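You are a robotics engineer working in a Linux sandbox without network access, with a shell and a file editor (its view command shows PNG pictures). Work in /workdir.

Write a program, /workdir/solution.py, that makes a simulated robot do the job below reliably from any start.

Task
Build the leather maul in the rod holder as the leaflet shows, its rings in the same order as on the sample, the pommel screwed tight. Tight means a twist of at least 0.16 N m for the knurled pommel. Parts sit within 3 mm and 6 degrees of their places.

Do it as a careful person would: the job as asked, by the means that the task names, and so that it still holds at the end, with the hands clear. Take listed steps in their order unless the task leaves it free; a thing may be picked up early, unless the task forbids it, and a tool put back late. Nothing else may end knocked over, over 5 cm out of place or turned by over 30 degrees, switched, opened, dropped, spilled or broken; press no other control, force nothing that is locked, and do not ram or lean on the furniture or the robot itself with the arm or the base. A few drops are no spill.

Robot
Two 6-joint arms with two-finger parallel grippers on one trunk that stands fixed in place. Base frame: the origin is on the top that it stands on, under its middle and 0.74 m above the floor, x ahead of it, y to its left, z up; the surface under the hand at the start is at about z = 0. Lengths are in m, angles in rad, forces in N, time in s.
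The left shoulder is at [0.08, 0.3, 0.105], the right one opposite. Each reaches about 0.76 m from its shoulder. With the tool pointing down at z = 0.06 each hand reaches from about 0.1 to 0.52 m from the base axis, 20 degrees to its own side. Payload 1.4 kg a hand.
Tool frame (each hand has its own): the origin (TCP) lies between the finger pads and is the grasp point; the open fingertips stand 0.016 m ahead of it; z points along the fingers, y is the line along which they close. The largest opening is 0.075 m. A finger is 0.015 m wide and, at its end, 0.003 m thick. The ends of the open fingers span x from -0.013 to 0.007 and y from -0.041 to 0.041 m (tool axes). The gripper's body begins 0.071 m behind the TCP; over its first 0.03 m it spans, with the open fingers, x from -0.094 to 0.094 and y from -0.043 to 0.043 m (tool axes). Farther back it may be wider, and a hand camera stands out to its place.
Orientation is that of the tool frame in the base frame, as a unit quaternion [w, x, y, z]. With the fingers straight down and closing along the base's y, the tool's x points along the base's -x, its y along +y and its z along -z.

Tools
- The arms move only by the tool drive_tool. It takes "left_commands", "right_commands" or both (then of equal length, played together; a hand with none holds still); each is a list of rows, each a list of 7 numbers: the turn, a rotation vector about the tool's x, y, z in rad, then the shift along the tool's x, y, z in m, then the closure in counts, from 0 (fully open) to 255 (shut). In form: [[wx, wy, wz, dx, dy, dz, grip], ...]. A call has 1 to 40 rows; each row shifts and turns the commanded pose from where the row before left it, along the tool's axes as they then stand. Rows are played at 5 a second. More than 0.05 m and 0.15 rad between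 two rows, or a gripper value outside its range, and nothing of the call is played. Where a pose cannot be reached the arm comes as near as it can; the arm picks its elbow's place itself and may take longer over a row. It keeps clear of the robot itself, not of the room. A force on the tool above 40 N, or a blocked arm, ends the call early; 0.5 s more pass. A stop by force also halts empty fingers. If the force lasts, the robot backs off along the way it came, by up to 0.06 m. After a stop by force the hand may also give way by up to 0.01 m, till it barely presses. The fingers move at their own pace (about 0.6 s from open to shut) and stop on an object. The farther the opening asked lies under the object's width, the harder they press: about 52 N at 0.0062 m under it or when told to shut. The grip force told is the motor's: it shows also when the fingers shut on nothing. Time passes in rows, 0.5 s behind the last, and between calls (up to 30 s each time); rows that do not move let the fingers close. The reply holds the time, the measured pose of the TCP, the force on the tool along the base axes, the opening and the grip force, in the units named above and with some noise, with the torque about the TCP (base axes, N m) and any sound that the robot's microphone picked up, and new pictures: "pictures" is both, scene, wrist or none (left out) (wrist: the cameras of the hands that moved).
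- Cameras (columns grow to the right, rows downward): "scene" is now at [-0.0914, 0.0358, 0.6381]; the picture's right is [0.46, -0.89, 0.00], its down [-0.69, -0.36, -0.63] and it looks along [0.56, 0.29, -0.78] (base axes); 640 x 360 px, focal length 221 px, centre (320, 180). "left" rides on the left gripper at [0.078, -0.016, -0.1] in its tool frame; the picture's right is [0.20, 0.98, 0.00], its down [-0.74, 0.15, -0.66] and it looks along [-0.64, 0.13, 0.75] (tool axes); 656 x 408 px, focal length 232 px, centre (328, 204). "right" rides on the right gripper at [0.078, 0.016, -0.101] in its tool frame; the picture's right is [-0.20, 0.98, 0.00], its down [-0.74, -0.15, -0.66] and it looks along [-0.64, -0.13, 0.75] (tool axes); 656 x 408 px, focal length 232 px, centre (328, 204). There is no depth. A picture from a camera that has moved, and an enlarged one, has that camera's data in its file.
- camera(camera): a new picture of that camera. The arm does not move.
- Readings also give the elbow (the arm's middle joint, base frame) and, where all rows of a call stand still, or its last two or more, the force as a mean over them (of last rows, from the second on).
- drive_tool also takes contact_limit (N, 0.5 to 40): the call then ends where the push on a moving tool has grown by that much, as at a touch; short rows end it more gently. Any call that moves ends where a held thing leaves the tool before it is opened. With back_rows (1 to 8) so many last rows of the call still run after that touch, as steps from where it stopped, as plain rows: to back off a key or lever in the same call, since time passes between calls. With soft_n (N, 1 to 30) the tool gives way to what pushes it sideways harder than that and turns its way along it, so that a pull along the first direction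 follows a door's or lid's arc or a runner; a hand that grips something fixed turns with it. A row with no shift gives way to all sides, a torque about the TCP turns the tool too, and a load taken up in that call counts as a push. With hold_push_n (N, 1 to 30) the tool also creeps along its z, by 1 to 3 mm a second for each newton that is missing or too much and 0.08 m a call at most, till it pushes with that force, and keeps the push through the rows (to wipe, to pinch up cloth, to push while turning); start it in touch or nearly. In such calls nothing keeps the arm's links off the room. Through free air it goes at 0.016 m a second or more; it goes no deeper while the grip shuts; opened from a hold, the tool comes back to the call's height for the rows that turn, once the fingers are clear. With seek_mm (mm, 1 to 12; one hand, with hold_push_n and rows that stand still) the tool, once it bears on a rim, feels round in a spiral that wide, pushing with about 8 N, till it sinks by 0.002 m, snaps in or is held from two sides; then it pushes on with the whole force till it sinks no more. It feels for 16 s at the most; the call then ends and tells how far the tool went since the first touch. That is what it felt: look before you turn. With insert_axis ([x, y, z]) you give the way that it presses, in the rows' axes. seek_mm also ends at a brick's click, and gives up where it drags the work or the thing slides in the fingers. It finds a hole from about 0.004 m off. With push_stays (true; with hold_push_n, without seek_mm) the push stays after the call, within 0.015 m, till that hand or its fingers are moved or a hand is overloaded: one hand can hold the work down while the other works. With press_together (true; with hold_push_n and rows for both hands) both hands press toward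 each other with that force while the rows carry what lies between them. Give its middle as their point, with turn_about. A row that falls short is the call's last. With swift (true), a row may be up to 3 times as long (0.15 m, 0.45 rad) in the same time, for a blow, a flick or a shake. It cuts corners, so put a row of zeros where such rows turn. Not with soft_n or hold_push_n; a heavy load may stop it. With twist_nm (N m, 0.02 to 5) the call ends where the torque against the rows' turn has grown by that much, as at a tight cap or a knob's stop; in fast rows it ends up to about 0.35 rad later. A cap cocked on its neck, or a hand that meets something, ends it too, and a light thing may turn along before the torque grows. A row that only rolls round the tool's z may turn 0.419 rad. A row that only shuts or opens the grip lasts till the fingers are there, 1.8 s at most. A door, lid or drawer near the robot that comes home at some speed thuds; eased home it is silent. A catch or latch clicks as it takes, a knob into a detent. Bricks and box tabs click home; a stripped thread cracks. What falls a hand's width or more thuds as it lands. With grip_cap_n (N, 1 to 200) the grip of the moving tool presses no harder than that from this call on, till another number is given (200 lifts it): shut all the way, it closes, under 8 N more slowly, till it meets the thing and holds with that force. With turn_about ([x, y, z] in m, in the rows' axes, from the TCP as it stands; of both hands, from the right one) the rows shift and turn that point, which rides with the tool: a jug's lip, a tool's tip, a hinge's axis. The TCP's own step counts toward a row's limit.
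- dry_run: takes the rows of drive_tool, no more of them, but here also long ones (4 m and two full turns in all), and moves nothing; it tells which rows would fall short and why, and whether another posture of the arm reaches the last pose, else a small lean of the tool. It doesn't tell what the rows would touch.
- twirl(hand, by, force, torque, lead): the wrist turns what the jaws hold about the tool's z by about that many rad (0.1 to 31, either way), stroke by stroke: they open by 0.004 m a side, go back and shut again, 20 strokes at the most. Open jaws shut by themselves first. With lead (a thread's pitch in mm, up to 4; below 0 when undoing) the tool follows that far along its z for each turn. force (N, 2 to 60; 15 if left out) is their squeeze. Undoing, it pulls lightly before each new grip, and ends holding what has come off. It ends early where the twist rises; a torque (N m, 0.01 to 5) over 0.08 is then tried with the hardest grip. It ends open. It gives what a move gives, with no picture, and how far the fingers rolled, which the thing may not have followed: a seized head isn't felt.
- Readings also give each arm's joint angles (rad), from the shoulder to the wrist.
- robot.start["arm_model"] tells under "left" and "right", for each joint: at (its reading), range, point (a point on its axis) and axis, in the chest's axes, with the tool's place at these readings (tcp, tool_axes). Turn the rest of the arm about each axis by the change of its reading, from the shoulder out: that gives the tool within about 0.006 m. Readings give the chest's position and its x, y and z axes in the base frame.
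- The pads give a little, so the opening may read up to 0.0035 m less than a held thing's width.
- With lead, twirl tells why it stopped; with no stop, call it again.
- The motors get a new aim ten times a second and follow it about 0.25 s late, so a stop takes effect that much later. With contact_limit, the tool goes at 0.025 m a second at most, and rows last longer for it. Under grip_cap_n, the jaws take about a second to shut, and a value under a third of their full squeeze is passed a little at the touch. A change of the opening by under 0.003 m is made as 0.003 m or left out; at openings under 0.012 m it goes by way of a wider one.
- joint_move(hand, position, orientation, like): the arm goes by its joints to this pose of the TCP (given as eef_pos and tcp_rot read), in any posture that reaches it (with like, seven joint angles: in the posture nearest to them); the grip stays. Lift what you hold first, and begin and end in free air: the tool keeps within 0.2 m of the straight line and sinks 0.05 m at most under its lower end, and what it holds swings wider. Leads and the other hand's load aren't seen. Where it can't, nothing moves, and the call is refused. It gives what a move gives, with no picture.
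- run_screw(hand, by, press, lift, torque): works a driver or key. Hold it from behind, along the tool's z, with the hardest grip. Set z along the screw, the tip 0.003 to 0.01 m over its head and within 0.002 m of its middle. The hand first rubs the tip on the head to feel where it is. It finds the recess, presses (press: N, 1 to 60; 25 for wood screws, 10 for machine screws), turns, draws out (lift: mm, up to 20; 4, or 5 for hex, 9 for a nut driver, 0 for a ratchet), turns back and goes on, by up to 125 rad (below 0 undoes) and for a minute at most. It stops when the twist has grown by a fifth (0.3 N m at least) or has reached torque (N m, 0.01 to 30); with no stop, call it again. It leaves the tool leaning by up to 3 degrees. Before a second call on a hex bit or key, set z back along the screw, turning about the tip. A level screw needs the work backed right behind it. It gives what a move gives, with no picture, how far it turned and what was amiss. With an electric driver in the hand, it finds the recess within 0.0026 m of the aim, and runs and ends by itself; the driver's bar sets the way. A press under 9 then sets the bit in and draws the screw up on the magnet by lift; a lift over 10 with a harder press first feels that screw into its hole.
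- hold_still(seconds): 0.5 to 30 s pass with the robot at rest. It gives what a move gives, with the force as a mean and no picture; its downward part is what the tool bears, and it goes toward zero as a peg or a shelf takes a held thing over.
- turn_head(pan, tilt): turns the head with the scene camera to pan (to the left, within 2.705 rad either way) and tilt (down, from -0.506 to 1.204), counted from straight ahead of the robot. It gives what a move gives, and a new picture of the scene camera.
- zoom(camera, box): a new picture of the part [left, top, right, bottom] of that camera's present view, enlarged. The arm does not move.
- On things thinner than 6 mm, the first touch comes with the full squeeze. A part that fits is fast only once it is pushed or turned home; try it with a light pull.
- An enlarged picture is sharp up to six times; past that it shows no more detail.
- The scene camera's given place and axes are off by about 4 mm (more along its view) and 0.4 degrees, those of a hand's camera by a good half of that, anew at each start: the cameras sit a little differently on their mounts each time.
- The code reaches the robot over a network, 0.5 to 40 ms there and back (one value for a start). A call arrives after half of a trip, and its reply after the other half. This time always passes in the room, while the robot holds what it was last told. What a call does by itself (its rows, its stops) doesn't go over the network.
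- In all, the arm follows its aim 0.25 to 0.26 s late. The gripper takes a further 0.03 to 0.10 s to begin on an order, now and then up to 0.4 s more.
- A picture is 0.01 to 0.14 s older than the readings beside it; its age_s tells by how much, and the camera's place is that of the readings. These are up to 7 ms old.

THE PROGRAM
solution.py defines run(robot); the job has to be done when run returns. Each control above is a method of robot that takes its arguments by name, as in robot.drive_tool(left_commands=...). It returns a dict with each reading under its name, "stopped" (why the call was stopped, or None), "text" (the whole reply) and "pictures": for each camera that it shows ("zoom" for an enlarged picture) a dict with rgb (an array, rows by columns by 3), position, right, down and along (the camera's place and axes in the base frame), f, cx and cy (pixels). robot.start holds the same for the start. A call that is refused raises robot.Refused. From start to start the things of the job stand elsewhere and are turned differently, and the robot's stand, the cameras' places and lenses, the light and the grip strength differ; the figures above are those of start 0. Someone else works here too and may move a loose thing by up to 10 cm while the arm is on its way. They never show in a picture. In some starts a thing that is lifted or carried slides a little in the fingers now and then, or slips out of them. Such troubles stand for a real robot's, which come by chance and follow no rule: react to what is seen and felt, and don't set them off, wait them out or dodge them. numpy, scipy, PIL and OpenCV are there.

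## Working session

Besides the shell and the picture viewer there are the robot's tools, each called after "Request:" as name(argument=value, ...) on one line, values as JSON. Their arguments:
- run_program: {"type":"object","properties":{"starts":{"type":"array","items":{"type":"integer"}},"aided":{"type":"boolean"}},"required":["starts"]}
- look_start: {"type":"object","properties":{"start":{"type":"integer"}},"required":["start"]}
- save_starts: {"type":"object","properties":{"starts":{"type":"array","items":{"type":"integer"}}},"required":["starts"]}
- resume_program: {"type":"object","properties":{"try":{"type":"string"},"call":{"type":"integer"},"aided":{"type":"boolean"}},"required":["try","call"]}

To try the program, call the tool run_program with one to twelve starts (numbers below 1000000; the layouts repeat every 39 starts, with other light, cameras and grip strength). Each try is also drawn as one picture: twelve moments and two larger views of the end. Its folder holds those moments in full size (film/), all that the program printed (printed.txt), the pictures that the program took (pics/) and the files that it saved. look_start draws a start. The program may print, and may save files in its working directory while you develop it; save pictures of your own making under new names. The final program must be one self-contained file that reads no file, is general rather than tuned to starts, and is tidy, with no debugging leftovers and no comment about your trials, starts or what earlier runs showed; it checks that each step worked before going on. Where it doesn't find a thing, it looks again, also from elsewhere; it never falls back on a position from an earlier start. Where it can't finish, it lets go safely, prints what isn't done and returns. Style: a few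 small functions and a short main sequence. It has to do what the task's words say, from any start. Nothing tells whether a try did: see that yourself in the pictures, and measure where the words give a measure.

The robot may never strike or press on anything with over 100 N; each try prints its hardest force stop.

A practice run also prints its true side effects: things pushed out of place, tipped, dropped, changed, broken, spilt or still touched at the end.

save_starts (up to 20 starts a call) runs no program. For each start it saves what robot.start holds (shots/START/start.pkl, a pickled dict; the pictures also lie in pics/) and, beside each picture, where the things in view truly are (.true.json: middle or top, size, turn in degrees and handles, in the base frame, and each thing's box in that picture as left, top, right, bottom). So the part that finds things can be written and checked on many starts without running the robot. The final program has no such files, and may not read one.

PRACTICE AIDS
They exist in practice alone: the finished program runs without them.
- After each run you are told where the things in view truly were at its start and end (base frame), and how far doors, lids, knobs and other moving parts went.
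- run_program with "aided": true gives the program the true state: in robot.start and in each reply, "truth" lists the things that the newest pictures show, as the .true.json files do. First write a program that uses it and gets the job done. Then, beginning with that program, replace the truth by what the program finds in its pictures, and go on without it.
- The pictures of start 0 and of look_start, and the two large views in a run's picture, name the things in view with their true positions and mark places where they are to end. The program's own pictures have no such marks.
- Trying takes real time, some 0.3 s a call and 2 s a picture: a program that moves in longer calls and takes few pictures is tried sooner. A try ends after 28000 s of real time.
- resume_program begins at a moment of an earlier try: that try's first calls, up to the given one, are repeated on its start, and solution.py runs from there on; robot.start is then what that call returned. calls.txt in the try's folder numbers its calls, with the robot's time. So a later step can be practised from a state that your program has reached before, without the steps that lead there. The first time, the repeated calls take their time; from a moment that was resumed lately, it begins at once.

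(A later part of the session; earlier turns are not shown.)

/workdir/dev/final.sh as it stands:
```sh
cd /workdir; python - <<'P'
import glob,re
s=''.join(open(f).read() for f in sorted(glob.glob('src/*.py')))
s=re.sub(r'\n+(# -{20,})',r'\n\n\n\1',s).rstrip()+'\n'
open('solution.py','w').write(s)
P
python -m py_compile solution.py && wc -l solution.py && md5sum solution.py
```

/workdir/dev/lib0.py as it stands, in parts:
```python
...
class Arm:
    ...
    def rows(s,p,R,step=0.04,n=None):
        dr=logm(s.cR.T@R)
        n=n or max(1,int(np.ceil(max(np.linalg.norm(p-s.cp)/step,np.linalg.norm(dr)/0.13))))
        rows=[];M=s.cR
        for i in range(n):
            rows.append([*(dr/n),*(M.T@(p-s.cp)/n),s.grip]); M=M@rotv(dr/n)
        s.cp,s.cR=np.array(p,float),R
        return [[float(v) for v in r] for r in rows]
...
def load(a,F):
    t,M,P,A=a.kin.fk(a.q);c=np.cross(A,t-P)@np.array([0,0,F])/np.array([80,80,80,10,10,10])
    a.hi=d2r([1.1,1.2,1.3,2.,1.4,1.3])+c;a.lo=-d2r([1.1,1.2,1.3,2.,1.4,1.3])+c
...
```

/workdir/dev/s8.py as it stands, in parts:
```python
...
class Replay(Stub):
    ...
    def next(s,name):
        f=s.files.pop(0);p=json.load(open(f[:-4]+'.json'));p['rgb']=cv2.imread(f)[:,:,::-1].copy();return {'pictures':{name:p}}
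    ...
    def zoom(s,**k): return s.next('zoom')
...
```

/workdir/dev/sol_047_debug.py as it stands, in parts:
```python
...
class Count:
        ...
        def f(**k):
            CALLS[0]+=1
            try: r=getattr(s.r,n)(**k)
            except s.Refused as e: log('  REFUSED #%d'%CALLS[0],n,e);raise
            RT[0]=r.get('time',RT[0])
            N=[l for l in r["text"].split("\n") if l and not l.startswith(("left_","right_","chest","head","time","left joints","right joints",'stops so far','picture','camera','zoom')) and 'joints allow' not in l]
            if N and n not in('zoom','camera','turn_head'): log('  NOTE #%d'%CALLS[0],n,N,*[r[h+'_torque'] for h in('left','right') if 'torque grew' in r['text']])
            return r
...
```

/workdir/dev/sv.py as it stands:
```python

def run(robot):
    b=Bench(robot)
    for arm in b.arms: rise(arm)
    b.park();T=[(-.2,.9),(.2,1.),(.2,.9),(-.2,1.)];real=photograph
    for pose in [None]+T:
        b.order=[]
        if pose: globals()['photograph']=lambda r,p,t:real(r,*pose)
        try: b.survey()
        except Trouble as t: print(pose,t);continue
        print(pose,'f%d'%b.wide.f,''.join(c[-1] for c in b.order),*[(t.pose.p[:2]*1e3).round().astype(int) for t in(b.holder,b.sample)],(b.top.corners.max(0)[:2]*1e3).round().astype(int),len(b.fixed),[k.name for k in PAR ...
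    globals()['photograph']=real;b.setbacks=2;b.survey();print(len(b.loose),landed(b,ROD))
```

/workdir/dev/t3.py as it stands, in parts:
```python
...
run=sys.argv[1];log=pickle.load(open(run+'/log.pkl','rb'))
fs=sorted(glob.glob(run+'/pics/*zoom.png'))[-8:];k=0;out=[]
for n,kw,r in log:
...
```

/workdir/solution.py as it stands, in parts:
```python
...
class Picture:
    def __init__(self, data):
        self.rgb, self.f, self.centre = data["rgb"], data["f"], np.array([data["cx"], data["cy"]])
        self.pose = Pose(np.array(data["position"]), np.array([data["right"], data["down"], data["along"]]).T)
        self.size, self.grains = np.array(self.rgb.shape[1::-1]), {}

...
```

Request:
run_program(starts=[1004,229], aided=true)

```text
start 1004: the program crashed; ended at 35 s after 61 calls; force stops 0; side effects: none; picture: runs/050_start1004/film.png
truly, at the start (base frame, m): rod holder middle [0.31, -0.143, 0.016], turned -90.0 degrees; maul rod middle [0.162, 0.094, 0.114], turned 14.0 degrees; rawhide disc middle [0.315, 0.22, 0.017], turned 58.0 degrees; rawhide disc middle [0.069, 0.144, 0.008], turned -119.0 degrees; rawhide disc middle [0.254, 0.002, 0.017], turned -90.0 degrees; rawhide disc middle [0.449, 0.231, 0.014], turned -117.0 degrees; rawhide disc middle [0.329, 0.047, 0.017], turned -90.0 degrees; brass collar middle [0.489, 0.105, 0.005], turned -25.0 degrees; leather ring middle [0.472, -0.547, 0.005], turned 63.0 degrees; leather ring middle [0.456, -0.25, 0.005], turned 152.0 degrees; leather ring middle [0.35, -0.283, 0.014], turned -139.0 degrees; leather ring middle [0.31, -0.56, 0.005], turned -112.0 degrees; leather ring middle [0.261, -0.368, 0.014], turned 49.0 degrees; leather ring middle [0.506, -0.476,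 0.005], turned -76.0 degrees; leather ring middle [0.151, -0.489, 0.005], turned -69.0 degrees; leather ring middle [0.438, -0.076, 0.005], turned 67.0 degrees
truly, at the end (base frame, m): rod holder middle [0.31, -0.143, 0.016], turned -90.0 degrees; maul rod middle [0.162, 0.094, 0.114], turned 14.0 degrees; rawhide disc middle [0.315, 0.22, 0.017], turned 58.0 degrees; rawhide disc middle [0.069, 0.144, 0.008], turned -119.0 degrees; rawhide disc middle [0.254, 0.002, 0.017], turned -90.0 degrees; rawhide disc middle [0.449, 0.231, 0.014], turned -117.0 degrees; rawhide disc middle [0.329, 0.047, 0.017], turned -90.0 degrees; brass collar middle [0.489, 0.105, 0.005], turned -25.0 degrees; leather ring middle [0.472, -0.547, 0.005], turned 63.0 degrees; leather ring middle [0.456, -0.25, 0.005], turned 152.0 degrees; leather ring middle [0.35, -0.283, 0.014], turned -139.0 degrees; leather ring middle [0.31, -0.56, 0.005], turned -112.0 degrees; leather ring middle [0.261, -0.368, 0.014], turned 49.0 degrees; leather ring middle [0.506, -0.476, 0.005], turned -76.0 degrees; leather ring middle [0.151, -0.489, 0.005], turned -69.0 degrees; leather ring middle [0.438, -0.076, 0.005], turned 67.0 degrees
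None f259 kdknnnnkdk [ 309 -143] [607 173] [743 447] 14 []
(-0.2, 0.9) the leaflet is not in sight
(0.2, 1.0) the leaflet is not in sight
(0.2, 0.9) the leaflet is not in sight
(-0.2, 1.0) the leaflet is not in sight
Traceback (most recent call last):
  File "solution.py", line 1925, in run
    globals()['photograph']=real;b.setbacks=2;b.survey();print(len(b.loose),landed(b,ROD))
                                              ~~~~~~~~^^
  File "solution.py", line 1066, in survey
    self.find_fixtures(scan)
    ~~~~~~~~~~~~~~~~~~^^^^^^
  File "solution.py", line 1075, in find_fixtures
    leaflet = find_leaflet(scan, self.top)
  File "solution.py", line 865, in find_leaflet
    raise Trouble("the leaflet is not in sight")
<run_path>.Trouble: the leaflet is not in sight

start 229: the program crashed; ended at 38 s after 64 calls; force stops 0; side effects: none; picture: runs/050_start229/film.png
truly, at the start (base frame, m): rod holder middle [0.31, 0.207, 0.016], turned -90.0 degrees; maul rod middle [0.297, 0.478, 0.123], turned -172.0 degrees; rawhide disc middle [0.422, 0.66, 0.008], turned 143.0 degrees; rawhide disc middle [0.193, 0.47, 0.013], turned 2.0 degrees; rawhide disc middle [0.254, 0.352, 0.017], turned -90.0 degrees; rawhide disc middle [0.278, 0.575, 0.017], turned -72.0 degrees; rawhide disc middle [0.329, 0.397, 0.017], turned -90.0 degrees; brass collar middle [0.433, 0.425, 0.014], turned -119.0 degrees; leather ring middle [0.437, 0.168, 0.005], turned -75.0 degrees; leather ring middle [0.348, -0.213, 0.005], turned -60.0 degrees; leather ring middle [0.256, 0.048, 0.014], turned -78.0 degrees; leather ring middle [0.153, 0.084, 0.005], turned 169.0 degrees; leather ring middle [0.35, 0.066, 0.014], turned -141.0 degrees; leather ring middle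 [0.446, 0.054, 0.012], turned -157.0 degrees; leather ring middle [0.496, -0.094, 0.005], turned -106.0 degrees; leather ring middle [0.225, -0.109, 0.014], turned 113.0 degrees
truly, at the end (base frame, m): rod holder middle [0.31, 0.207, 0.016], turned -90.0 degrees; maul rod middle [0.297, 0.478, 0.123], turned -172.0 degrees; rawhide disc middle [0.422, 0.66, 0.008], turned 143.0 degrees; rawhide disc middle [0.193, 0.47, 0.013], turned 2.0 degrees; rawhide disc middle [0.254, 0.352, 0.017], turned -90.0 degrees; rawhide disc middle [0.278, 0.575, 0.017], turned -72.0 degrees; rawhide disc middle [0.329, 0.397, 0.017], turned -90.0 degrees; brass collar middle [0.433, 0.425, 0.014], turned -119.0 degrees; leather ring middle [0.437, 0.168, 0.005], turned -75.0 degrees; leather ring middle [0.348, -0.213, 0.005], turned -60.0 degrees; leather ring middle [0.256, 0.048, 0.014], turned -78.0 degrees; leather ring middle [0.153, 0.084, 0.005], turned 169.0 degrees; leather ring middle [0.35, 0.066, 0.014], turned -141.0 degrees; leather ring middle [0.446, 0.054, 0.012], turned -157.0 degrees; leather ring middle [0.496, -0.094, 0.005], turned -106.0 degrees; leather ring middle [0.225, -0.109, 0.014], turned 113.0 degrees
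None f261 kdknnnnkdk [299 200] [540 492] [720 779] 14 []
(-0.2, 0.9) the sample cannot be made out
(0.2, 1.0) the leaflet is not in sight
(0.2, 0.9) the leaflet is not in sight
(-0.2, 1.0) the leaflet is not in sight
Traceback (most recent call last):
  File "solution.py", line 1925, in run
    globals()['photograph']=real;b.setbacks=2;b.survey();print(len(b.loose),landed(b,ROD))
                                              ~~~~~~~~^^
  File "solution.py", line 1066, in survey
    self.find_fixtures(scan)
    ~~~~~~~~~~~~~~~~~~^^^^^^
  File "solution.py", line 1075, in find_fixtures
    leaflet = find_leaflet(scan, self.top)
  File "solution.py", line 865, in find_leaflet
    raise Trouble("the leaflet is not in sight")
<run_path>.Trouble: the leaflet is not in sight
```

```bash
cd /workdir; sed -i 's/b.order=\[\]/b.order=[];b.fixed=[]/' dev/sv.py; cat src/*.py dev/sv.py > solution.py; python -m py_compile solution.py
```

```text
(no output)
```

Request:
run_program(starts=[1004,229], aided=true)

```text
start 1004: the program ran to its end; ended at 90 s after 74 calls; force stops 0; side effects: none; picture: runs/051_start1004/film.png
truly, at the start (base frame, m): rod holder middle [0.31, -0.143, 0.016], turned -90.0 degrees; maul rod middle [0.162, 0.094, 0.114], turned 14.0 degrees; rawhide disc middle [0.315, 0.22, 0.017], turned 58.0 degrees; rawhide disc middle [0.069, 0.144, 0.008], turned -119.0 degrees; rawhide disc middle [0.254, 0.002, 0.017], turned -90.0 degrees; rawhide disc middle [0.449, 0.231, 0.014], turned -117.0 degrees; rawhide disc middle [0.329, 0.047, 0.017], turned -90.0 degrees; brass collar middle [0.489, 0.105, 0.005], turned -25.0 degrees; leather ring middle [0.472, -0.547, 0.005], turned 63.0 degrees; leather ring middle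 [0.456, -0.25, 0.005], turned 152.0 degrees; leather ring middle [0.35, -0.283, 0.014], turned -139.0 degrees; leather ring middle [0.31, -0.56, 0.005], turned -112.0 degrees; leather ring middle [0.261, -0.368, 0.014], turned 49.0 degrees; leather ring middle [0.506, -0.476, 0.005], turned -76.0 degrees; leather ring middle [0.151, -0.489, 0.005], turned -69.0 degrees; leather ring middle [0.438, -0.076, 0.005], turned 67.0 degrees
truly, at the end (base frame, m): rod holder middle [0.31, -0.143, 0.016], turned -90.0 degrees; maul rod middle [0.162, 0.094, 0.114], turned 14.0 degrees; rawhide disc middle [0.315, 0.22, 0.017], turned 58.0 degrees; rawhide disc middle [0.069, 0.144, 0.008], turned -119.0 degrees; rawhide disc middle [0.254, 0.002, 0.017], turned -90.0 degrees; rawhide disc middle [0.449, 0.231, 0.014], turned -117.0 degrees; rawhide disc middle [0.329, 0.047, 0.017], turned -90.0 degrees; brass collar middle [0.489, 0.105, 0.005], turned -25.0 degrees; leather ring middle [0.472, -0.547, 0.005], turned 63.0 degrees; leather ring middle [0.456, -0.25, 0.005], turned 152.0 degrees; leather ring middle [0.35, -0.283, 0.014], turned -139.0 degrees; leather ring middle [0.31, -0.56, 0.005], turned -112.0 degrees; leather ring middle [0.261, -0.368, 0.014], turned 49.0 degrees; leather ring middle [0.506, -0.476, 0.005], turned -76.0 degrees; leather ring middle [0.151, -0.489, 0.005], turned -69.0 degrees; leather ring middle [0.438, -0.076, 0.005], turned 67.0 degrees
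None f259 kdknnnnkdk [ 309 -143] [607 173] [743 447] 14 []
(-0.2, 0.9) f259 kdknnnnkdk [ 309 -142] [606 174] [741 448] 14 []
(0.2, 1.0) f259 kdknnnnkdk [ 309 -144] [607 172] [743 446] 14 []
(0.2, 0.9) f259 kdknnnnkdk [ 308 -144] [606 172] [741 445] 14 []
(-0.2, 1.0) f259 kdknnnnkdk [ 309 -142] [607 174] [743 448] 14 []
20 False

start 229: the program ran to its end; ended at 89 s after 74 calls; force stops 0; side effects: none; picture: runs/051_start229/film.png
truly, at the start (base frame, m): rod holder middle [0.31, 0.207, 0.016], turned -90.0 degrees; maul rod middle [0.297, 0.478, 0.123], turned -172.0 degrees; rawhide disc middle [0.422, 0.66, 0.008], turned 143.0 degrees; rawhide disc middle [0.193, 0.47, 0.013], turned 2.0 degrees; rawhide disc middle [0.254, 0.352, 0.017], turned -90.0 degrees; rawhide disc middle [0.278, 0.575, 0.017], turned -72.0 degrees; rawhide disc middle [0.329, 0.397, 0.017], turned -90.0 degrees; brass collar middle [0.433, 0.425, 0.014], turned -119.0 degrees; leather ring middle [0.437, 0.168, 0.005], turned -75.0 degrees; leather ring middle [0.348, -0.213, 0.005], turned -60.0 degrees; leather ring middle [0.256, 0.048, 0.014], turned -78.0 degrees; leather ring middle [0.153, 0.084, 0.005], turned 169.0 degrees; leather ring middle [0.35, 0.066, 0.014], turned -141.0 degrees; leather ring middle [0.446, 0.054, 0.012], turned -157.0 degrees; leather ring middle [0.496, -0.094, 0.005], turned -106.0 degrees; leather ring middle [0.225, -0.109, 0.014], turned 113.0 degrees
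truly, at the end (base frame, m): rod holder middle [0.31, 0.207, 0.016], turned -90.0 degrees; maul rod middle [0.297, 0.478, 0.123], turned -172.0 degrees; rawhide disc middle [0.422, 0.66, 0.008], turned 143.0 degrees; rawhide disc middle [0.193, 0.47, 0.013], turned 2.0 degrees; rawhide disc middle [0.254, 0.352, 0.017], turned -90.0 degrees; rawhide disc middle [0.278, 0.575, 0.017], turned -72.0 degrees; rawhide disc middle [0.329, 0.397, 0.017], turned -90.0 degrees; brass collar middle [0.433, 0.425, 0.014], turned -119.0 degrees; leather ring middle [0.437, 0.168, 0.005], turned -75.0 degrees; leather ring middle [0.348, -0.213, 0.005], turned -60.0 degrees; leather ring middle [0.256, 0.048, 0.014], turned -78.0 degrees; leather ring middle [0.153, 0.084, 0.005], turned 169.0 degrees; leather ring middle [0.35, 0.066, 0.014], turned -141.0 degrees; leather ring middle [0.446, 0.054, 0.012], turned -157.0 degrees; leather ring middle [0.496, -0.094, 0.005], turned -106.0 degrees; leather ring middle [0.225, -0.109, 0.014], turned 113.0 degrees
None f261 kdknnnnkdk [299 201] [540 492] [720 780] 14 []
(-0.2, 0.9) f261 kdknnnnkdk [300 202] [542 493] [722 780] 14 []
(0.2, 1.0) f261 kdknnnnkdk [299 200] [540 491] [721 776] 14 []
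(0.2, 0.9) f261 kdknnnnkdk [300 200] [541 491] [722 777] 14 []
(-0.2, 1.0) f261 kdknnnnkdk [299 201] [541 493] [721 779] 14 []
20 False
```

```bash
cd /workdir/dev; sh final.sh; cp ../solution.py final_v2.py; cat > chk.py <<'E'
# final check montage for a run: last scene zoom (stack + pommel), last wrist zoom (pommel down), end frame. python chk.py 49
import sys,glob,json,os,cv2,numpy as np
cols=[]
for d in sorted(glob.glob('/workdir/runs/%03d_*'%int(sys.argv[1]))):
    F=sorted(glob.glob(d+'/pics/*zoom.png'),key=lambda f:int(os.path.basename(f).split('_')[0]))[::-1]
    sc=next(f for f in F if json.load(open(f[:-4]+'.json'))['position'][2]>.55 and json.load(open(f[:-4]+'.json'))['position'][0]<0)
    g=lambda im:np.clip(im*(200/np.percentile(im,90)),0,255).astype('u1')
    a=g(cv2.imread(sc));h,w=a.shape[:2];a=cv2.resize(a[h//2-70:,w//2-50:w//2+150],(200,250))
    b=g(cv2.imread(F[0]));h,w=b.shape[:2];b=cv2.resize(b[:,w//2-h//2:w//2+h//2][::-1,::-1],(200,200),interpolation=cv2.INTER_AREA)
    e=cv2.imread(sorted(glob.glob(d+'/film/*.png'))[-1]);e=cv2.resize(g(e)[40:290,130:430],(200,166),interpolation=cv2.INTER_AREA)
    c=np.vstack([a,b,e]);cv2.putText(c,d.split('start')[1],(120,20),0,.7,(0,0,255),2);cols.append(c)
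cv2.imwrite('/tmp/chk%s.png'%sys.argv[1],np.hstack(cols))
E
python chk.py 49
```

```text
1912 solution.py
f14a4980cfaa0a6808783bc6e93cd131  solution.py
```

View /tmp/chk49.png

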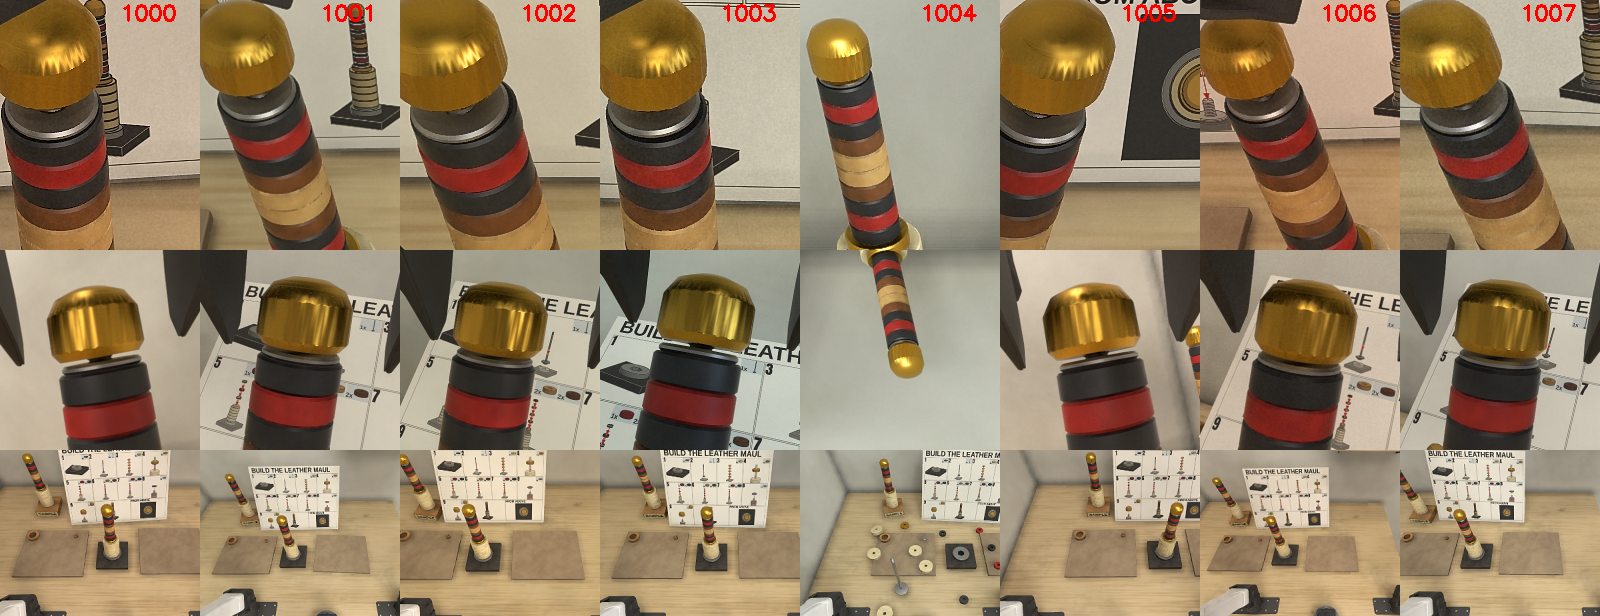

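```bash
cd /workdir/dev; cat > chk.py <<'E'
# final check montage for a run: upper rings, lower rings, pommel down, end frame. python chk.py 49
import sys,glob,json,os,cv2,numpy as np
cols=[];J=lambda f:json.load(open(f[:-4]+'.json'));g=lambda im:np.clip(im*(200/np.percentile(im,90)),0,255).astype('u1')
for d in sorted(glob.glob('/workdir/runs/%03d_*'%int(sys.argv[1]))):
    F=sorted(glob.glob(d+'/pics/*zoom.png'),key=lambda f:int(os.path.basename(f).split('_')[0]));f0=J(d+'/pics/000_scene.png')['f']
    S=[f for f in F if J(f)['position'][2]>.55 and J(f)['position'][0]<0 and J(f)['f']>5.8*f0];rows=[]
    if len(S)<9: continue
    for f in(S[-2],S[-8]):
        a=g(cv2.imread(f));h,w=a.shape[:2];rows.append(cv2.resize(a[h//2-50:,w//2-130:w//2+130],(180,160),interpolation=cv2.INTER_AREA))
    b=g(cv2.imread(F[-1]));h,w=b.shape[:2];rows.append(cv2.resize(b[:,w//2-h//2:w//2+h//2][::-1,::-1],(180,180),interpolation=cv2.INTER_AREA))
    e=cv2.imread(sorted(glob.glob(d+'/film/*.png'))[-1]);rows.append(cv2.resize(g(e)[40:290,130:430],(180,150),interpolation=cv2.INTER_AREA))
    c=np.vstack(rows);cv2.putText(c,d.split('start')[1],(115,18),0,.6,(0,0,255),2);cols.append(c)
cv2.imwrite('/tmp/chk%s.png'%sys.argv[1],np.hstack(cols))
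E
python chk.py 49; md5sum ../solution.py final_v2.py
```

```text
f14a4980cfaa0a6808783bc6e93cd131  ../solution.py
f14a4980cfaa0a6808783bc6e93cd131  final_v2.py
```

Request:
run_program(starts=[1008,1009,1010,1011,1012,1013,1014,1015])

```text
start 1008: the program ran to its end; ended at 1231 s after 926 calls; force stops 0; side effects: none; picture: runs/052_start1008/film.png
truly, at the start (base frame, m): rod holder middle [0.31, 0.157, 0.016], turned -90.0 degrees; maul rod middle [0.413, 0.425, 0.123], turned -55.0 degrees; rawhide disc middle [0.275, 0.575, 0.008], turned -83.0 degrees; rawhide disc middle [0.496, 0.602, 0.008], turned -52.0 degrees; rawhide disc middle [0.254, 0.302, 0.017], turned -90.0 degrees; rawhide disc middle [0.329, 0.437, 0.017], turned -90.0 degrees; rawhide disc middle [0.329, 0.347, 0.017], turned -90.0 degrees; leather ring middle [0.366, -0.171, 0.014], turned -111.0 degrees; leather ring middle [0.391, -0.08, 0.014], turned 73.0 degrees; leather ring middle [0.165, 0.084, 0.005], turned 152.0 degrees; leather ring middle [0.429, -0.254, 0.005], turned 125.0 degrees; leather ring middle [0.29, -0.172, 0.014], turned 6.0 degrees; leather ring middle [0.452, -0.025, 0.01], turned 104.0 degrees; leather ring middle [0.324, -0.254, 0.005], turned 95.0 degrees; leather ring middle [0.234, 0.019, 0.014], turned -138.0 degrees; leather ring middle [0.358, -0.005, 0.014], turned 145.0 degrees
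truly, at the end (base frame, m): rod holder middle [0.31, 0.157, 0.016], turned -90.0 degrees; maul rod middle [0.31, 0.157, 0.135], turned -34.0 degrees; rawhide disc middle [0.31, 0.157, 0.093], turned 107.0 degrees; rawhide disc middle [0.31, 0.157, 0.045], turned -99.0 degrees; rawhide disc middle [0.31, 0.157, 0.109], turned -148.0 degrees; rawhide disc middle [0.31, 0.157, 0.077], turned -163.0 degrees; rawhide disc middle [0.31, 0.158, 0.061], turned -152.0 degrees; brass collar middle [0.31, 0.157, 0.121], turned -169.0 degrees; leather ring middle [0.31, 0.158, 0.131], turned -94.0 degrees; leather ring middle [0.31, 0.157, 0.141], turned 80.0 degrees; leather ring middle [0.311, 0.157, 0.204], turned 147.0 degrees; leather ring middle [0.311, 0.157, 0.193], turned 150.0 degrees; leather ring middle [0.311, 0.157, 0.172], turned 17.0 degrees; leather ring middle [0.311, 0.157, 0.183], turned 123.0 degrees; leather ring middle [0.311, 0.157, 0.162], turned 134.0 degrees; leather ring middle [0.311, 0.157, 0.152], turned -102.0 degrees
The maul is built and its pommel is tight.

start 1009: the program ran to its end; ended at 1159 s after 908 calls; force stops 0; side effects: none; picture: runs/052_start1009/film.png
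truly, at the start (base frame, m): rod holder middle [0.31, 0.207, 0.016], turned -90.0 degrees; maul rod middle [0.297, 0.478, 0.123], turned -172.0 degrees; rawhide disc middle [0.422, 0.66, 0.008], turned 143.0 degrees; rawhide disc middle [0.193, 0.47, 0.013], turned 2.0 degrees; rawhide disc middle [0.254, 0.352, 0.017], turned -90.0 degrees; rawhide disc middle [0.278, 0.575, 0.017], turned -72.0 degrees; rawhide disc middle [0.329, 0.397, 0.017], turned -90.0 degrees; brass collar middle [0.433, 0.425, 0.014], turned -119.0 degrees; leather ring middle [0.437, 0.168, 0.005], turned -75.0 degrees; leather ring middle [0.348, -0.213, 0.005], turned -60.0 degrees; leather ring middle [0.256, 0.048, 0.014], turned -78.0 degrees; leather ring middle [0.153, 0.084, 0.005], turned 169.0 degrees; leather ring middle [0.35, 0.066, 0.014], turned -141.0 degrees; leather ring middle [0.446, 0.054, 0.012], turned -157.0 degrees; leather ring middle [0.496, -0.094, 0.005], turned -106.0 degrees; leather ring middle [0.225, -0.109, 0.014], turned 113.0 degrees
truly, at the end (base frame, m): rod holder middle [0.31, 0.207, 0.016], turned -90.0 degrees; maul rod middle [0.31, 0.207, 0.135], turned 87.0 degrees; rawhide disc middle [0.31, 0.207, 0.061], turned 108.0 degrees; rawhide disc middle [0.31, 0.208, 0.109], turned -19.0 degrees; rawhide disc middle [0.31, 0.208, 0.093], turned -153.0 degrees; rawhide disc middle [0.31, 0.208, 0.045], turned -135.0 degrees; rawhide disc middle [0.31, 0.207, 0.077], turned -136.0 degrees; brass collar middle [0.31, 0.208, 0.121], turned 178.0 degrees; leather ring middle [0.31, 0.207, 0.225], turned -24.0 degrees; leather ring middle [0.311, 0.207, 0.214], turned -46.0 degrees; leather ring middle [0.311, 0.207, 0.204], turned -39.0 degrees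; leather ring middle [0.311, 0.207, 0.193], turned -104.0 degrees; leather ring middle [0.311, 0.207, 0.172], turned -126.0 degrees; leather ring middle [0.311, 0.207, 0.183], turned -149.0 degrees; leather ring middle [0.311, 0.207, 0.162], turned -88.0 degrees; leather ring middle [0.31, 0.208, 0.131], turned 169.0 degrees
Setback: the rod cannot be brought to its place in this grip.
The maul is built and its pommel is tight.

start 1010: the program ran to its end; ended at 1342 s after 1003 calls; force stops 0; side effects: none; picture: runs/052_start1010/film.png
truly, at the start (base frame, m): rod holder middle [0.31, 0.207, 0.016], turned -90.0 degrees; maul rod middle [0.544, 0.421, 0.017], turned 55.0 degrees; rawhide disc middle [0.104, 0.564, 0.008], turned -140.0 degrees; rawhide disc middle [0.254, 0.352, 0.017], turned -90.0 degrees; rawhide disc middle [0.366, 0.697, 0.008], turned 1.0 degrees; rawhide disc middle [0.329, 0.397, 0.017], turned -90.0 degrees; brass collar middle [0.333, 0.494, 0.014], turned -160.0 degrees; leather ring middle [0.506, -0.206, 0.005], turned -148.0 degrees; leather ring middle [0.37, 0.066, 0.014], turned -63.0 degrees; leather ring middle [0.155, 0.097, 0.005], turned -96.0 degrees; leather ring middle [0.38, -0.132, 0.014], turned -144.0 degrees; leather ring middle [0.466, 0.14, 0.005], turned 63.0 degrees; leather ring middle [0.288, -0.214, 0.005], turned -80.0 degrees; leather ring middle [0.145, 0.001, 0.005], turned -68.0 degrees; leather ring middle [0.181, -0.063, 0.005], turned -158.0 degrees; leather ring middle [0.297, -0.047, 0.014], turned 124.0 degrees
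truly, at the end (base frame, m): rod holder middle [0.31, 0.207, 0.016], turned -90.0 degrees; maul rod middle [0.31, 0.207, 0.135], turned 27.0 degrees; rawhide disc middle [0.31, 0.208, 0.109], turned 38.0 degrees; rawhide disc middle [0.311, 0.207, 0.077], turned -171.0 degrees; rawhide disc middle [0.31, 0.208, 0.093], turned -142.0 degrees; rawhide disc middle [0.31, 0.207, 0.045], turned -41.0 degrees; rawhide disc middle [0.311, 0.207, 0.061], turned -97.0 degrees; brass collar middle [0.31, 0.207, 0.121], turned 143.0 degrees; leather ring middle [0.31, 0.208, 0.225], turned -59.0 degrees; leather ring middle [0.31, 0.208, 0.214], turned -82.0 degrees; leather ring middle [0.31, 0.207, 0.152], turned -10.0 degrees; leather ring middle [0.31, 0.208, 0.162], turned -117.0 degrees; leather ring middle [0.31, 0.208, 0.172], turned 119.0 degrees; leather ring middle [0.31, 0.208, 0.183], turned -45.0 degrees; leather ring middle [0.31, 0.208, 0.193], turned 3.0 degrees; leather ring middle [0.31, 0.208, 0.204], turned -119.0 degrees
Setback: the rawhide disc is not where it was.
The maul is built and its pommel is tight.

start 1011: the program ran to its end; ended at 657 s after 556 calls; force stops 0; side effects: ml ring4 is still touched; picture: runs/052_start1011/film.png
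truly, at the start (base frame, m): rod holder middle [0.26, 0.207, 0.016], turned -90.0 degrees; maul rod middle [0.298, 0.675, 0.016], turned -169.0 degrees; rawhide disc middle [0.035, 0.454, 0.008], turned 77.0 degrees; rawhide disc middle [0.158, 0.448, 0.014], turned 111.0 degrees; rawhide disc middle [0.204, 0.351, 0.017], turned -90.0 degrees; rawhide disc middle [0.45, 0.632, 0.008], turned 70.0 degrees; rawhide disc middle [0.279, 0.396, 0.017], turned -90.0 degrees; brass collar middle [0.401, 0.469, 0.01], turned -105.0 degrees; leather ring middle [0.161, -0.202, 0.005], turned -125.0 degrees; leather ring middle [0.364, 0.146, 0.005], turned -66.0 degrees; leather ring middle [0.266, 0.018, 0.014], turned 146.0 degrees; leather ring middle [0.165, 0.076, 0.012], turned 156.0 degrees; leather ring middle [0.429, -0.125, 0.005], turned -56.0 degrees; leather ring middle [0.38, -0.219, 0.005], turned 97.0 degrees; leather ring middle [0.264, -0.151, 0.014], turned -60.0 degrees; leather ring middle [0.132, 0.014, 0.005], turned 164.0 degrees
truly, at the end (base frame, m): rod holder middle [0.26, 0.207, 0.016], turned -90.0 degrees; maul rod middle [0.26, 0.207, 0.135], turned 150.0 degrees; rawhide disc middle [0.26, 0.207, 0.109], turned -57.0 degrees; rawhide disc middle [0.261, 0.207, 0.077], turned -52.0 degrees; rawhide disc middle [0.26, 0.208, 0.093], turned -74.0 degrees; rawhide disc middle [0.26, 0.207, 0.045], turned 36.0 degrees; rawhide disc middle [0.26, 0.208, 0.061], turned -120.0 degrees; brass collar middle [0.26, 0.207, 0.121], turned 174.0 degrees; leather ring middle [0.161, -0.202, 0.005], turned -125.0 degrees; leather ring middle [0.26, 0.207, 0.141], turned -10.0 degrees; leather ring middle [0.26, 0.207, 0.131], turned 136.0 degrees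; leather ring middle [0.165, 0.076, 0.012], turned 156.0 degrees; leather ring middle [0.278, 0.208, 0.289], turned -3.0 degrees; leather ring middle [0.26, 0.207, 0.162], turned -30.0 degrees; leather ring middle [0.261, 0.207, 0.152], turned 173.0 degrees; leather ring middle [0.175, -0.104, 0.014], turned -112.0 degrees
Setback: the leather ring from the side cannot be made out.
Setback: there is no place for the leather ring.
Setback: there is no place for the leather ring.
Setback: there is no place for the leather ring.
Setback: there is no place for the leather ring.
Setback: there is no place for the leather ring.
Setback: there is no place for the leather ring.
Setback: there is no place for the leather ring.
Setback: there is no place for the leather ring.
Setback: there is no place for the leather ring.
Setback: there is no place for the leather ring.
Setback: there is no place for the leather ring.
Setback: there is no place for the leather ring.
Setback: there is no place for the leather ring.
Setback: there is no place for the leather ring.
Setback: there is no place for the leather ring.
Setback: there is no place for the leather ring.
Setback: there is no place for the leather ring.
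Setback: there is no place for the leather ring.
Setback: there is no place for the leather ring.
Setback: there is no place for the leather ring.
Setback: there is no place for the leather ring.
Setback: there is no place for the leather ring.
Setback: there is no place for the leather ring.
Setback: there is no place for the leather ring.
Not done: 11 of 19 parts are in place, and the pommel is not tight.

start 1012: the program ran to its end; ended at 1266 s after 1001 calls; force stops 0; side effects: none; picture: runs/052_start1012/film.png
truly, at the start (base frame, m): rod holder middle [0.31, 0.157, 0.016], turned -90.0 degrees; maul rod middle [0.436, 0.545, 0.114], turned -16.0 degrees; rawhide disc middle [0.224, 0.509, 0.017], turned -124.0 degrees; rawhide disc middle [0.254, 0.392, 0.017], turned -90.0 degrees; rawhide disc middle [0.254, 0.302, 0.017], turned -90.0 degrees; rawhide disc middle [0.311, 0.619, 0.008], turned 47.0 degrees; rawhide disc middle [0.329, 0.347, 0.017], turned -90.0 degrees; brass collar middle [0.332, 0.477, 0.014], turned 170.0 degrees; leather ring middle [0.278, -0.244, 0.005], turned 167.0 degrees; leather ring middle [0.146, 0.118, 0.005], turned -90.0 degrees; leather ring middle [0.477, -0.224, 0.005], turned 65.0 degrees; leather ring middle [0.333, -0.012, 0.014], turned 130.0 degrees; leather ring middle [0.462, 0.205, 0.005], turned -64.0 degrees; leather ring middle [0.088, -0.157, 0.005], turned -42.0 degrees; leather ring middle [0.367, -0.101, 0.014], turned -3.0 degrees; leather ring middle [0.503, -0.102, 0.005], turned -44.0 degrees
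truly, at the end (base frame, m): rod holder middle [0.31, 0.157, 0.016], turned -90.0 degrees; maul rod middle [0.31, 0.157, 0.135], turned -34.0 degrees; rawhide disc middle [0.311, 0.157, 0.109], turned 80.0 degrees; rawhide disc middle [0.311, 0.157, 0.077], turned -179.0 degrees; rawhide disc middle [0.31, 0.157, 0.093], turned -150.0 degrees; rawhide disc middle [0.31, 0.157, 0.045], turned -6.0 degrees; rawhide disc middle [0.31, 0.157, 0.061], turned -124.0 degrees; brass collar middle [0.31, 0.157, 0.121], turned 107.0 degrees; leather ring middle [0.31, 0.157, 0.204], turned -130.0 degrees; leather ring middle [0.309, 0.157, 0.214], turned -11.0 degrees; leather ring middle [0.309, 0.157, 0.225], turned 154.0 degrees; leather ring middle [0.31, 0.157, 0.193], turned 136.0 degrees; leather ring middle [0.31, 0.157, 0.172], turned -67.0 degrees; leather ring middle [0.309, 0.157, 0.183], turned 35.0 degrees; leather ring middle [0.31, 0.157, 0.162], turned 25.0 degrees; leather ring middle [0.31, 0.157, 0.152], turned -48.0 degrees
The maul is built and its pommel is tight.

start 1013: the program ran to its end; ended at 1367 s after 1107 calls; force stops 0; side effects: none; picture: runs/052_start1013/film.png
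truly, at the start (base frame, m): rod holder middle [0.31, 0.107, 0.016], turned -90.0 degrees; maul rod middle [0.469, 0.419, 0.114], turned -81.0 degrees; rawhide disc middle [0.302, 0.475, 0.017], turned -122.0 degrees; rawhide disc middle [0.458, 0.548, 0.008], turned -68.0 degrees; rawhide disc middle [0.254, 0.252, 0.017], turned -90.0 degrees; rawhide disc middle [0.329, 0.387, 0.017], turned -90.0 degrees; rawhide disc middle [0.329, 0.297, 0.017], turned -90.0 degrees; leather ring middle [0.195, -0.213, 0.005], turned 102.0 degrees; leather ring middle [0.232, -0.057, 0.014], turned 41.0 degrees; leather ring middle [0.397, -0.28, 0.005], turned -150.0 degrees; leather ring middle [0.167, -0.035, 0.005], turned 86.0 degrees; leather ring middle [0.325, -0.321, 0.005], turned -57.0 degrees; leather ring middle [0.379, -0.124, 0.014], turned -103.0 degrees; leather ring middle [0.507, -0.309, 0.005], turned 156.0 degrees; leather ring middle [0.46, 0.054, 0.005], turned 145.0 degrees; leather ring middle [0.239, -0.298, 0.005], turned 130.0 degrees
truly, at the end (base frame, m): rod holder middle [0.31, 0.107, 0.016], turned -90.0 degrees; maul rod middle [0.31, 0.107, 0.135], turned -90.0 degrees; rawhide disc middle [0.31, 0.107, 0.045], turned 159.0 degrees; rawhide disc middle [0.31, 0.107, 0.061], turned -126.0 degrees; rawhide disc middle [0.31, 0.107, 0.109], turned -163.0 degrees; rawhide disc middle [0.31, 0.107, 0.077], turned -120.0 degrees; rawhide disc middle [0.31, 0.107, 0.093], turned -136.0 degrees; brass collar middle [0.31, 0.108, 0.121], turned 180.0 degrees; leather ring middle [0.31, 0.107, 0.204], turned 89.0 degrees; leather ring middle [0.31, 0.107, 0.141], turned 58.0 degrees; leather ring middle [0.31, 0.107, 0.225], turned -169.0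 degrees; leather ring middle [0.31, 0.107, 0.162], turned 102.0 degrees; leather ring middle [0.31, 0.107, 0.183], turned 16.0 degrees; leather ring middle [0.31, 0.107, 0.172], turned -96.0 degrees; leather ring middle [0.31, 0.107, 0.193], turned -127.0 degrees; leather ring middle [0.31, 0.107, 0.131], turned 169.0 degrees
The maul is built and its pommel is tight.

start 1014: the program ran to its end; ended at 1380 s after 1056 calls; force stops 0; side effects: none; picture: runs/052_start1014/film.png
truly, at the start (base frame, m): rod holder middle [0.26, 0.207, 0.016], turned -90.0 degrees; maul rod middle [0.406, 0.553, 0.114], turned 74.0 degrees; rawhide disc middle [0.306, 0.688, 0.008], turned -53.0 degrees; rawhide disc middle [0.179, 0.488, 0.017], turned 72.0 degrees; rawhide disc middle [0.204, 0.352, 0.017], turned -90.0 degrees; rawhide disc middle [0.368, 0.43, 0.017], turned -68.0 degrees; rawhide disc middle [0.279, 0.397, 0.017], turned -90.0 degrees; brass collar middle [0.405, 0.668, 0.005], turned 9.0 degrees; leather ring middle [0.351, 0.021, 0.014], turned -107.0 degrees; leather ring middle [0.371, -0.204, 0.005], turned 164.0 degrees; leather ring middle [0.401, 0.201, 0.005], turned 174.0 degrees; leather ring middle [0.087, 0.013, 0.005], turned -20.0 degrees; leather ring middle [0.261, 0.109, 0.014], turned -169.0 degrees; leather ring middle [0.256, 0.041, 0.014], turned -61.0 degrees; leather ring middle [0.183, 0.072, 0.014], turned -146.0 degrees; leather ring middle [0.415, -0.026, 0.01], turned 170.0 degrees
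truly, at the end (base frame, m): rod holder middle [0.26, 0.207, 0.016], turned -90.0 degrees; maul rod middle [0.26, 0.207, 0.135], turned 26.0 degrees; rawhide disc middle [0.26, 0.207, 0.045], turned -105.0 degrees; rawhide disc middle [0.26, 0.208, 0.093], turned 37.0 degrees; rawhide disc middle [0.26, 0.207, 0.109], turned -82.0 degrees; rawhide disc middle [0.26, 0.207, 0.061], turned -157.0 degrees; rawhide disc middle [0.26, 0.207, 0.077], turned -125.0 degrees; brass collar middle [0.26, 0.207, 0.121], turned -41.0 degrees; leather ring middle [0.26, 0.208, 0.131], turned -148.0 degrees; leather ring middle [0.26, 0.208, 0.141], turned 148.0 degrees; leather ring middle [0.26, 0.207, 0.204], turned -178.0 degrees; leather ring middle [0.26, 0.208, 0.193], turned 77.0 degrees; leather ring middle [0.26, 0.207, 0.183], turned 138.0 degrees; leather ring middle [0.26, 0.208, 0.172], turned -100.0 degrees; leather ring middle [0.26, 0.208, 0.162], turned -147.0 degrees; leather ring middle [0.26, 0.207, 0.152], turned 160.0 degrees
Setback: the right arm has no free way.
The maul is built and its pommel is tight.

start 1015: the program ran to its end; ended at 1315 s after 1007 calls; force stops 0; side effects: none; picture: runs/052_start1015/film.png
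truly, at the start (base frame, m): rod holder middle [0.31, -0.143, 0.016], turned -90.0 degrees; maul rod middle [0.181, 0.225, 0.114], turned 19.0 degrees; rawhide disc middle [0.437, 0.228, 0.015], turned 137.0 degrees; rawhide disc middle [0.121, 0.087, 0.008], turned -174.0 degrees; rawhide disc middle [0.254, 0.002, 0.017], turned -90.0 degrees; rawhide disc middle [0.329, 0.137, 0.017], turned -90.0 degrees; rawhide disc middle [0.329, 0.047, 0.017], turned -90.0 degrees; brass collar middle [0.309, 0.226, 0.012], turned -179.0 degrees; leather ring middle [0.34, -0.318, 0.014], turned 16.0 degrees; leather ring middle [0.343, -0.551, 0.005], turned 160.0 degrees; leather ring middle [0.15, -0.197, 0.005], turned -155.0 degrees; leather ring middle [0.452, -0.113, 0.005], turned 27.0 degrees; leather ring middle [0.232, -0.567, 0.005], turned -178.0 degrees; leather ring middle [0.213, -0.278, 0.011], turned 31.0 degrees; leather ring middle [0.354, -0.474, 0.014], turned 65.0 degrees; leather ring middle [0.391, -0.401, 0.014], turned -102.0 degrees
truly, at the end (base frame, m): rod holder middle [0.31, -0.143, 0.016], turned -90.0 degrees; maul rod middle [0.31, -0.143, 0.135], turned -33.0 degrees; rawhide disc middle [0.31, -0.143, 0.109], turned 27.0 degrees; rawhide disc middle [0.31, -0.143, 0.093], turned 129.0 degrees; rawhide disc middle [0.31, -0.143, 0.061], turned -124.0 degrees; rawhide disc middle [0.31, -0.142, 0.077], turned -128.0 degrees; rawhide disc middle [0.31, -0.143, 0.045], turned -108.0 degrees; brass collar middle [0.309, -0.143, 0.121], turned 21.0 degrees; leather ring middle [0.31, -0.144, 0.204], turned 48.0 degrees; leather ring middle [0.31, -0.143, 0.214], turned -115.0 degrees; leather ring middle [0.31, -0.143, 0.225], turned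 -177.0 degrees; leather ring middle [0.31, -0.144, 0.193], turned -4.0 degrees; leather ring middle [0.31, -0.143, 0.172], turned -86.0 degrees; leather ring middle [0.31, -0.143, 0.183], turned 113.0 degrees; leather ring middle [0.31, -0.143, 0.162], turned 49.0 degrees; leather ring middle [0.31, -0.143, 0.152], turned 122.0 degrees
Setback: the leather ring is not where it was.
The maul is built and its pommel is tight.
```

```bash
cd /workdir; ls runs | tail -20; ls runs/052_start1011; cat runs/052_start1011/printed.txt | head -50; cd dev && python chk.py 52
```

```text
049_start1000
049_start1001
049_start1002
049_start1003
049_start1004
049_start1005
049_start1006
049_start1007
050_start1004
050_start229
051_start1004
051_start229
052_start1008
052_start1009
052_start1010
052_start1011
052_start1012
052_start1013
052_start1014
052_start1015
calls.txt
film
film.png
pics
printed.txt
solution.py
Setback: the leather ring from the side cannot be made out.
Setback: there is no place for the leather ring.
Setback: there is no place for the leather ring.
Setback: there is no place for the leather ring.
Setback: there is no place for the leather ring.
Setback: there is no place for the leather ring.
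Setback: there is no place for the leather ring.
Setback: there is no place for the leather ring.
Setback: there is no place for the leather ring.
Setback: there is no place for the leather ring.
Setback: there is no place for the leather ring.
Setback: there is no place for the leather ring.
Setback: there is no place for the leather ring.
Setback: there is no place for the leather ring.
Setback: there is no place for the leather ring.
Setback: there is no place for the leather ring.
Setback: there is no place for the leather ring.
Setback: there is no place for the leather ring.
Setback: there is no place for the leather ring.
Setback: there is no place for the leather ring.
Setback: there is no place for the leather ring.
Setback: there is no place for the leather ring.
Setback: there is no place for the leather ring.
Setback: there is no place for the leather ring.
Setback: there is no place for the leather ring.
Not done: 11 of 19 parts are in place, and the pommel is not tight.
```

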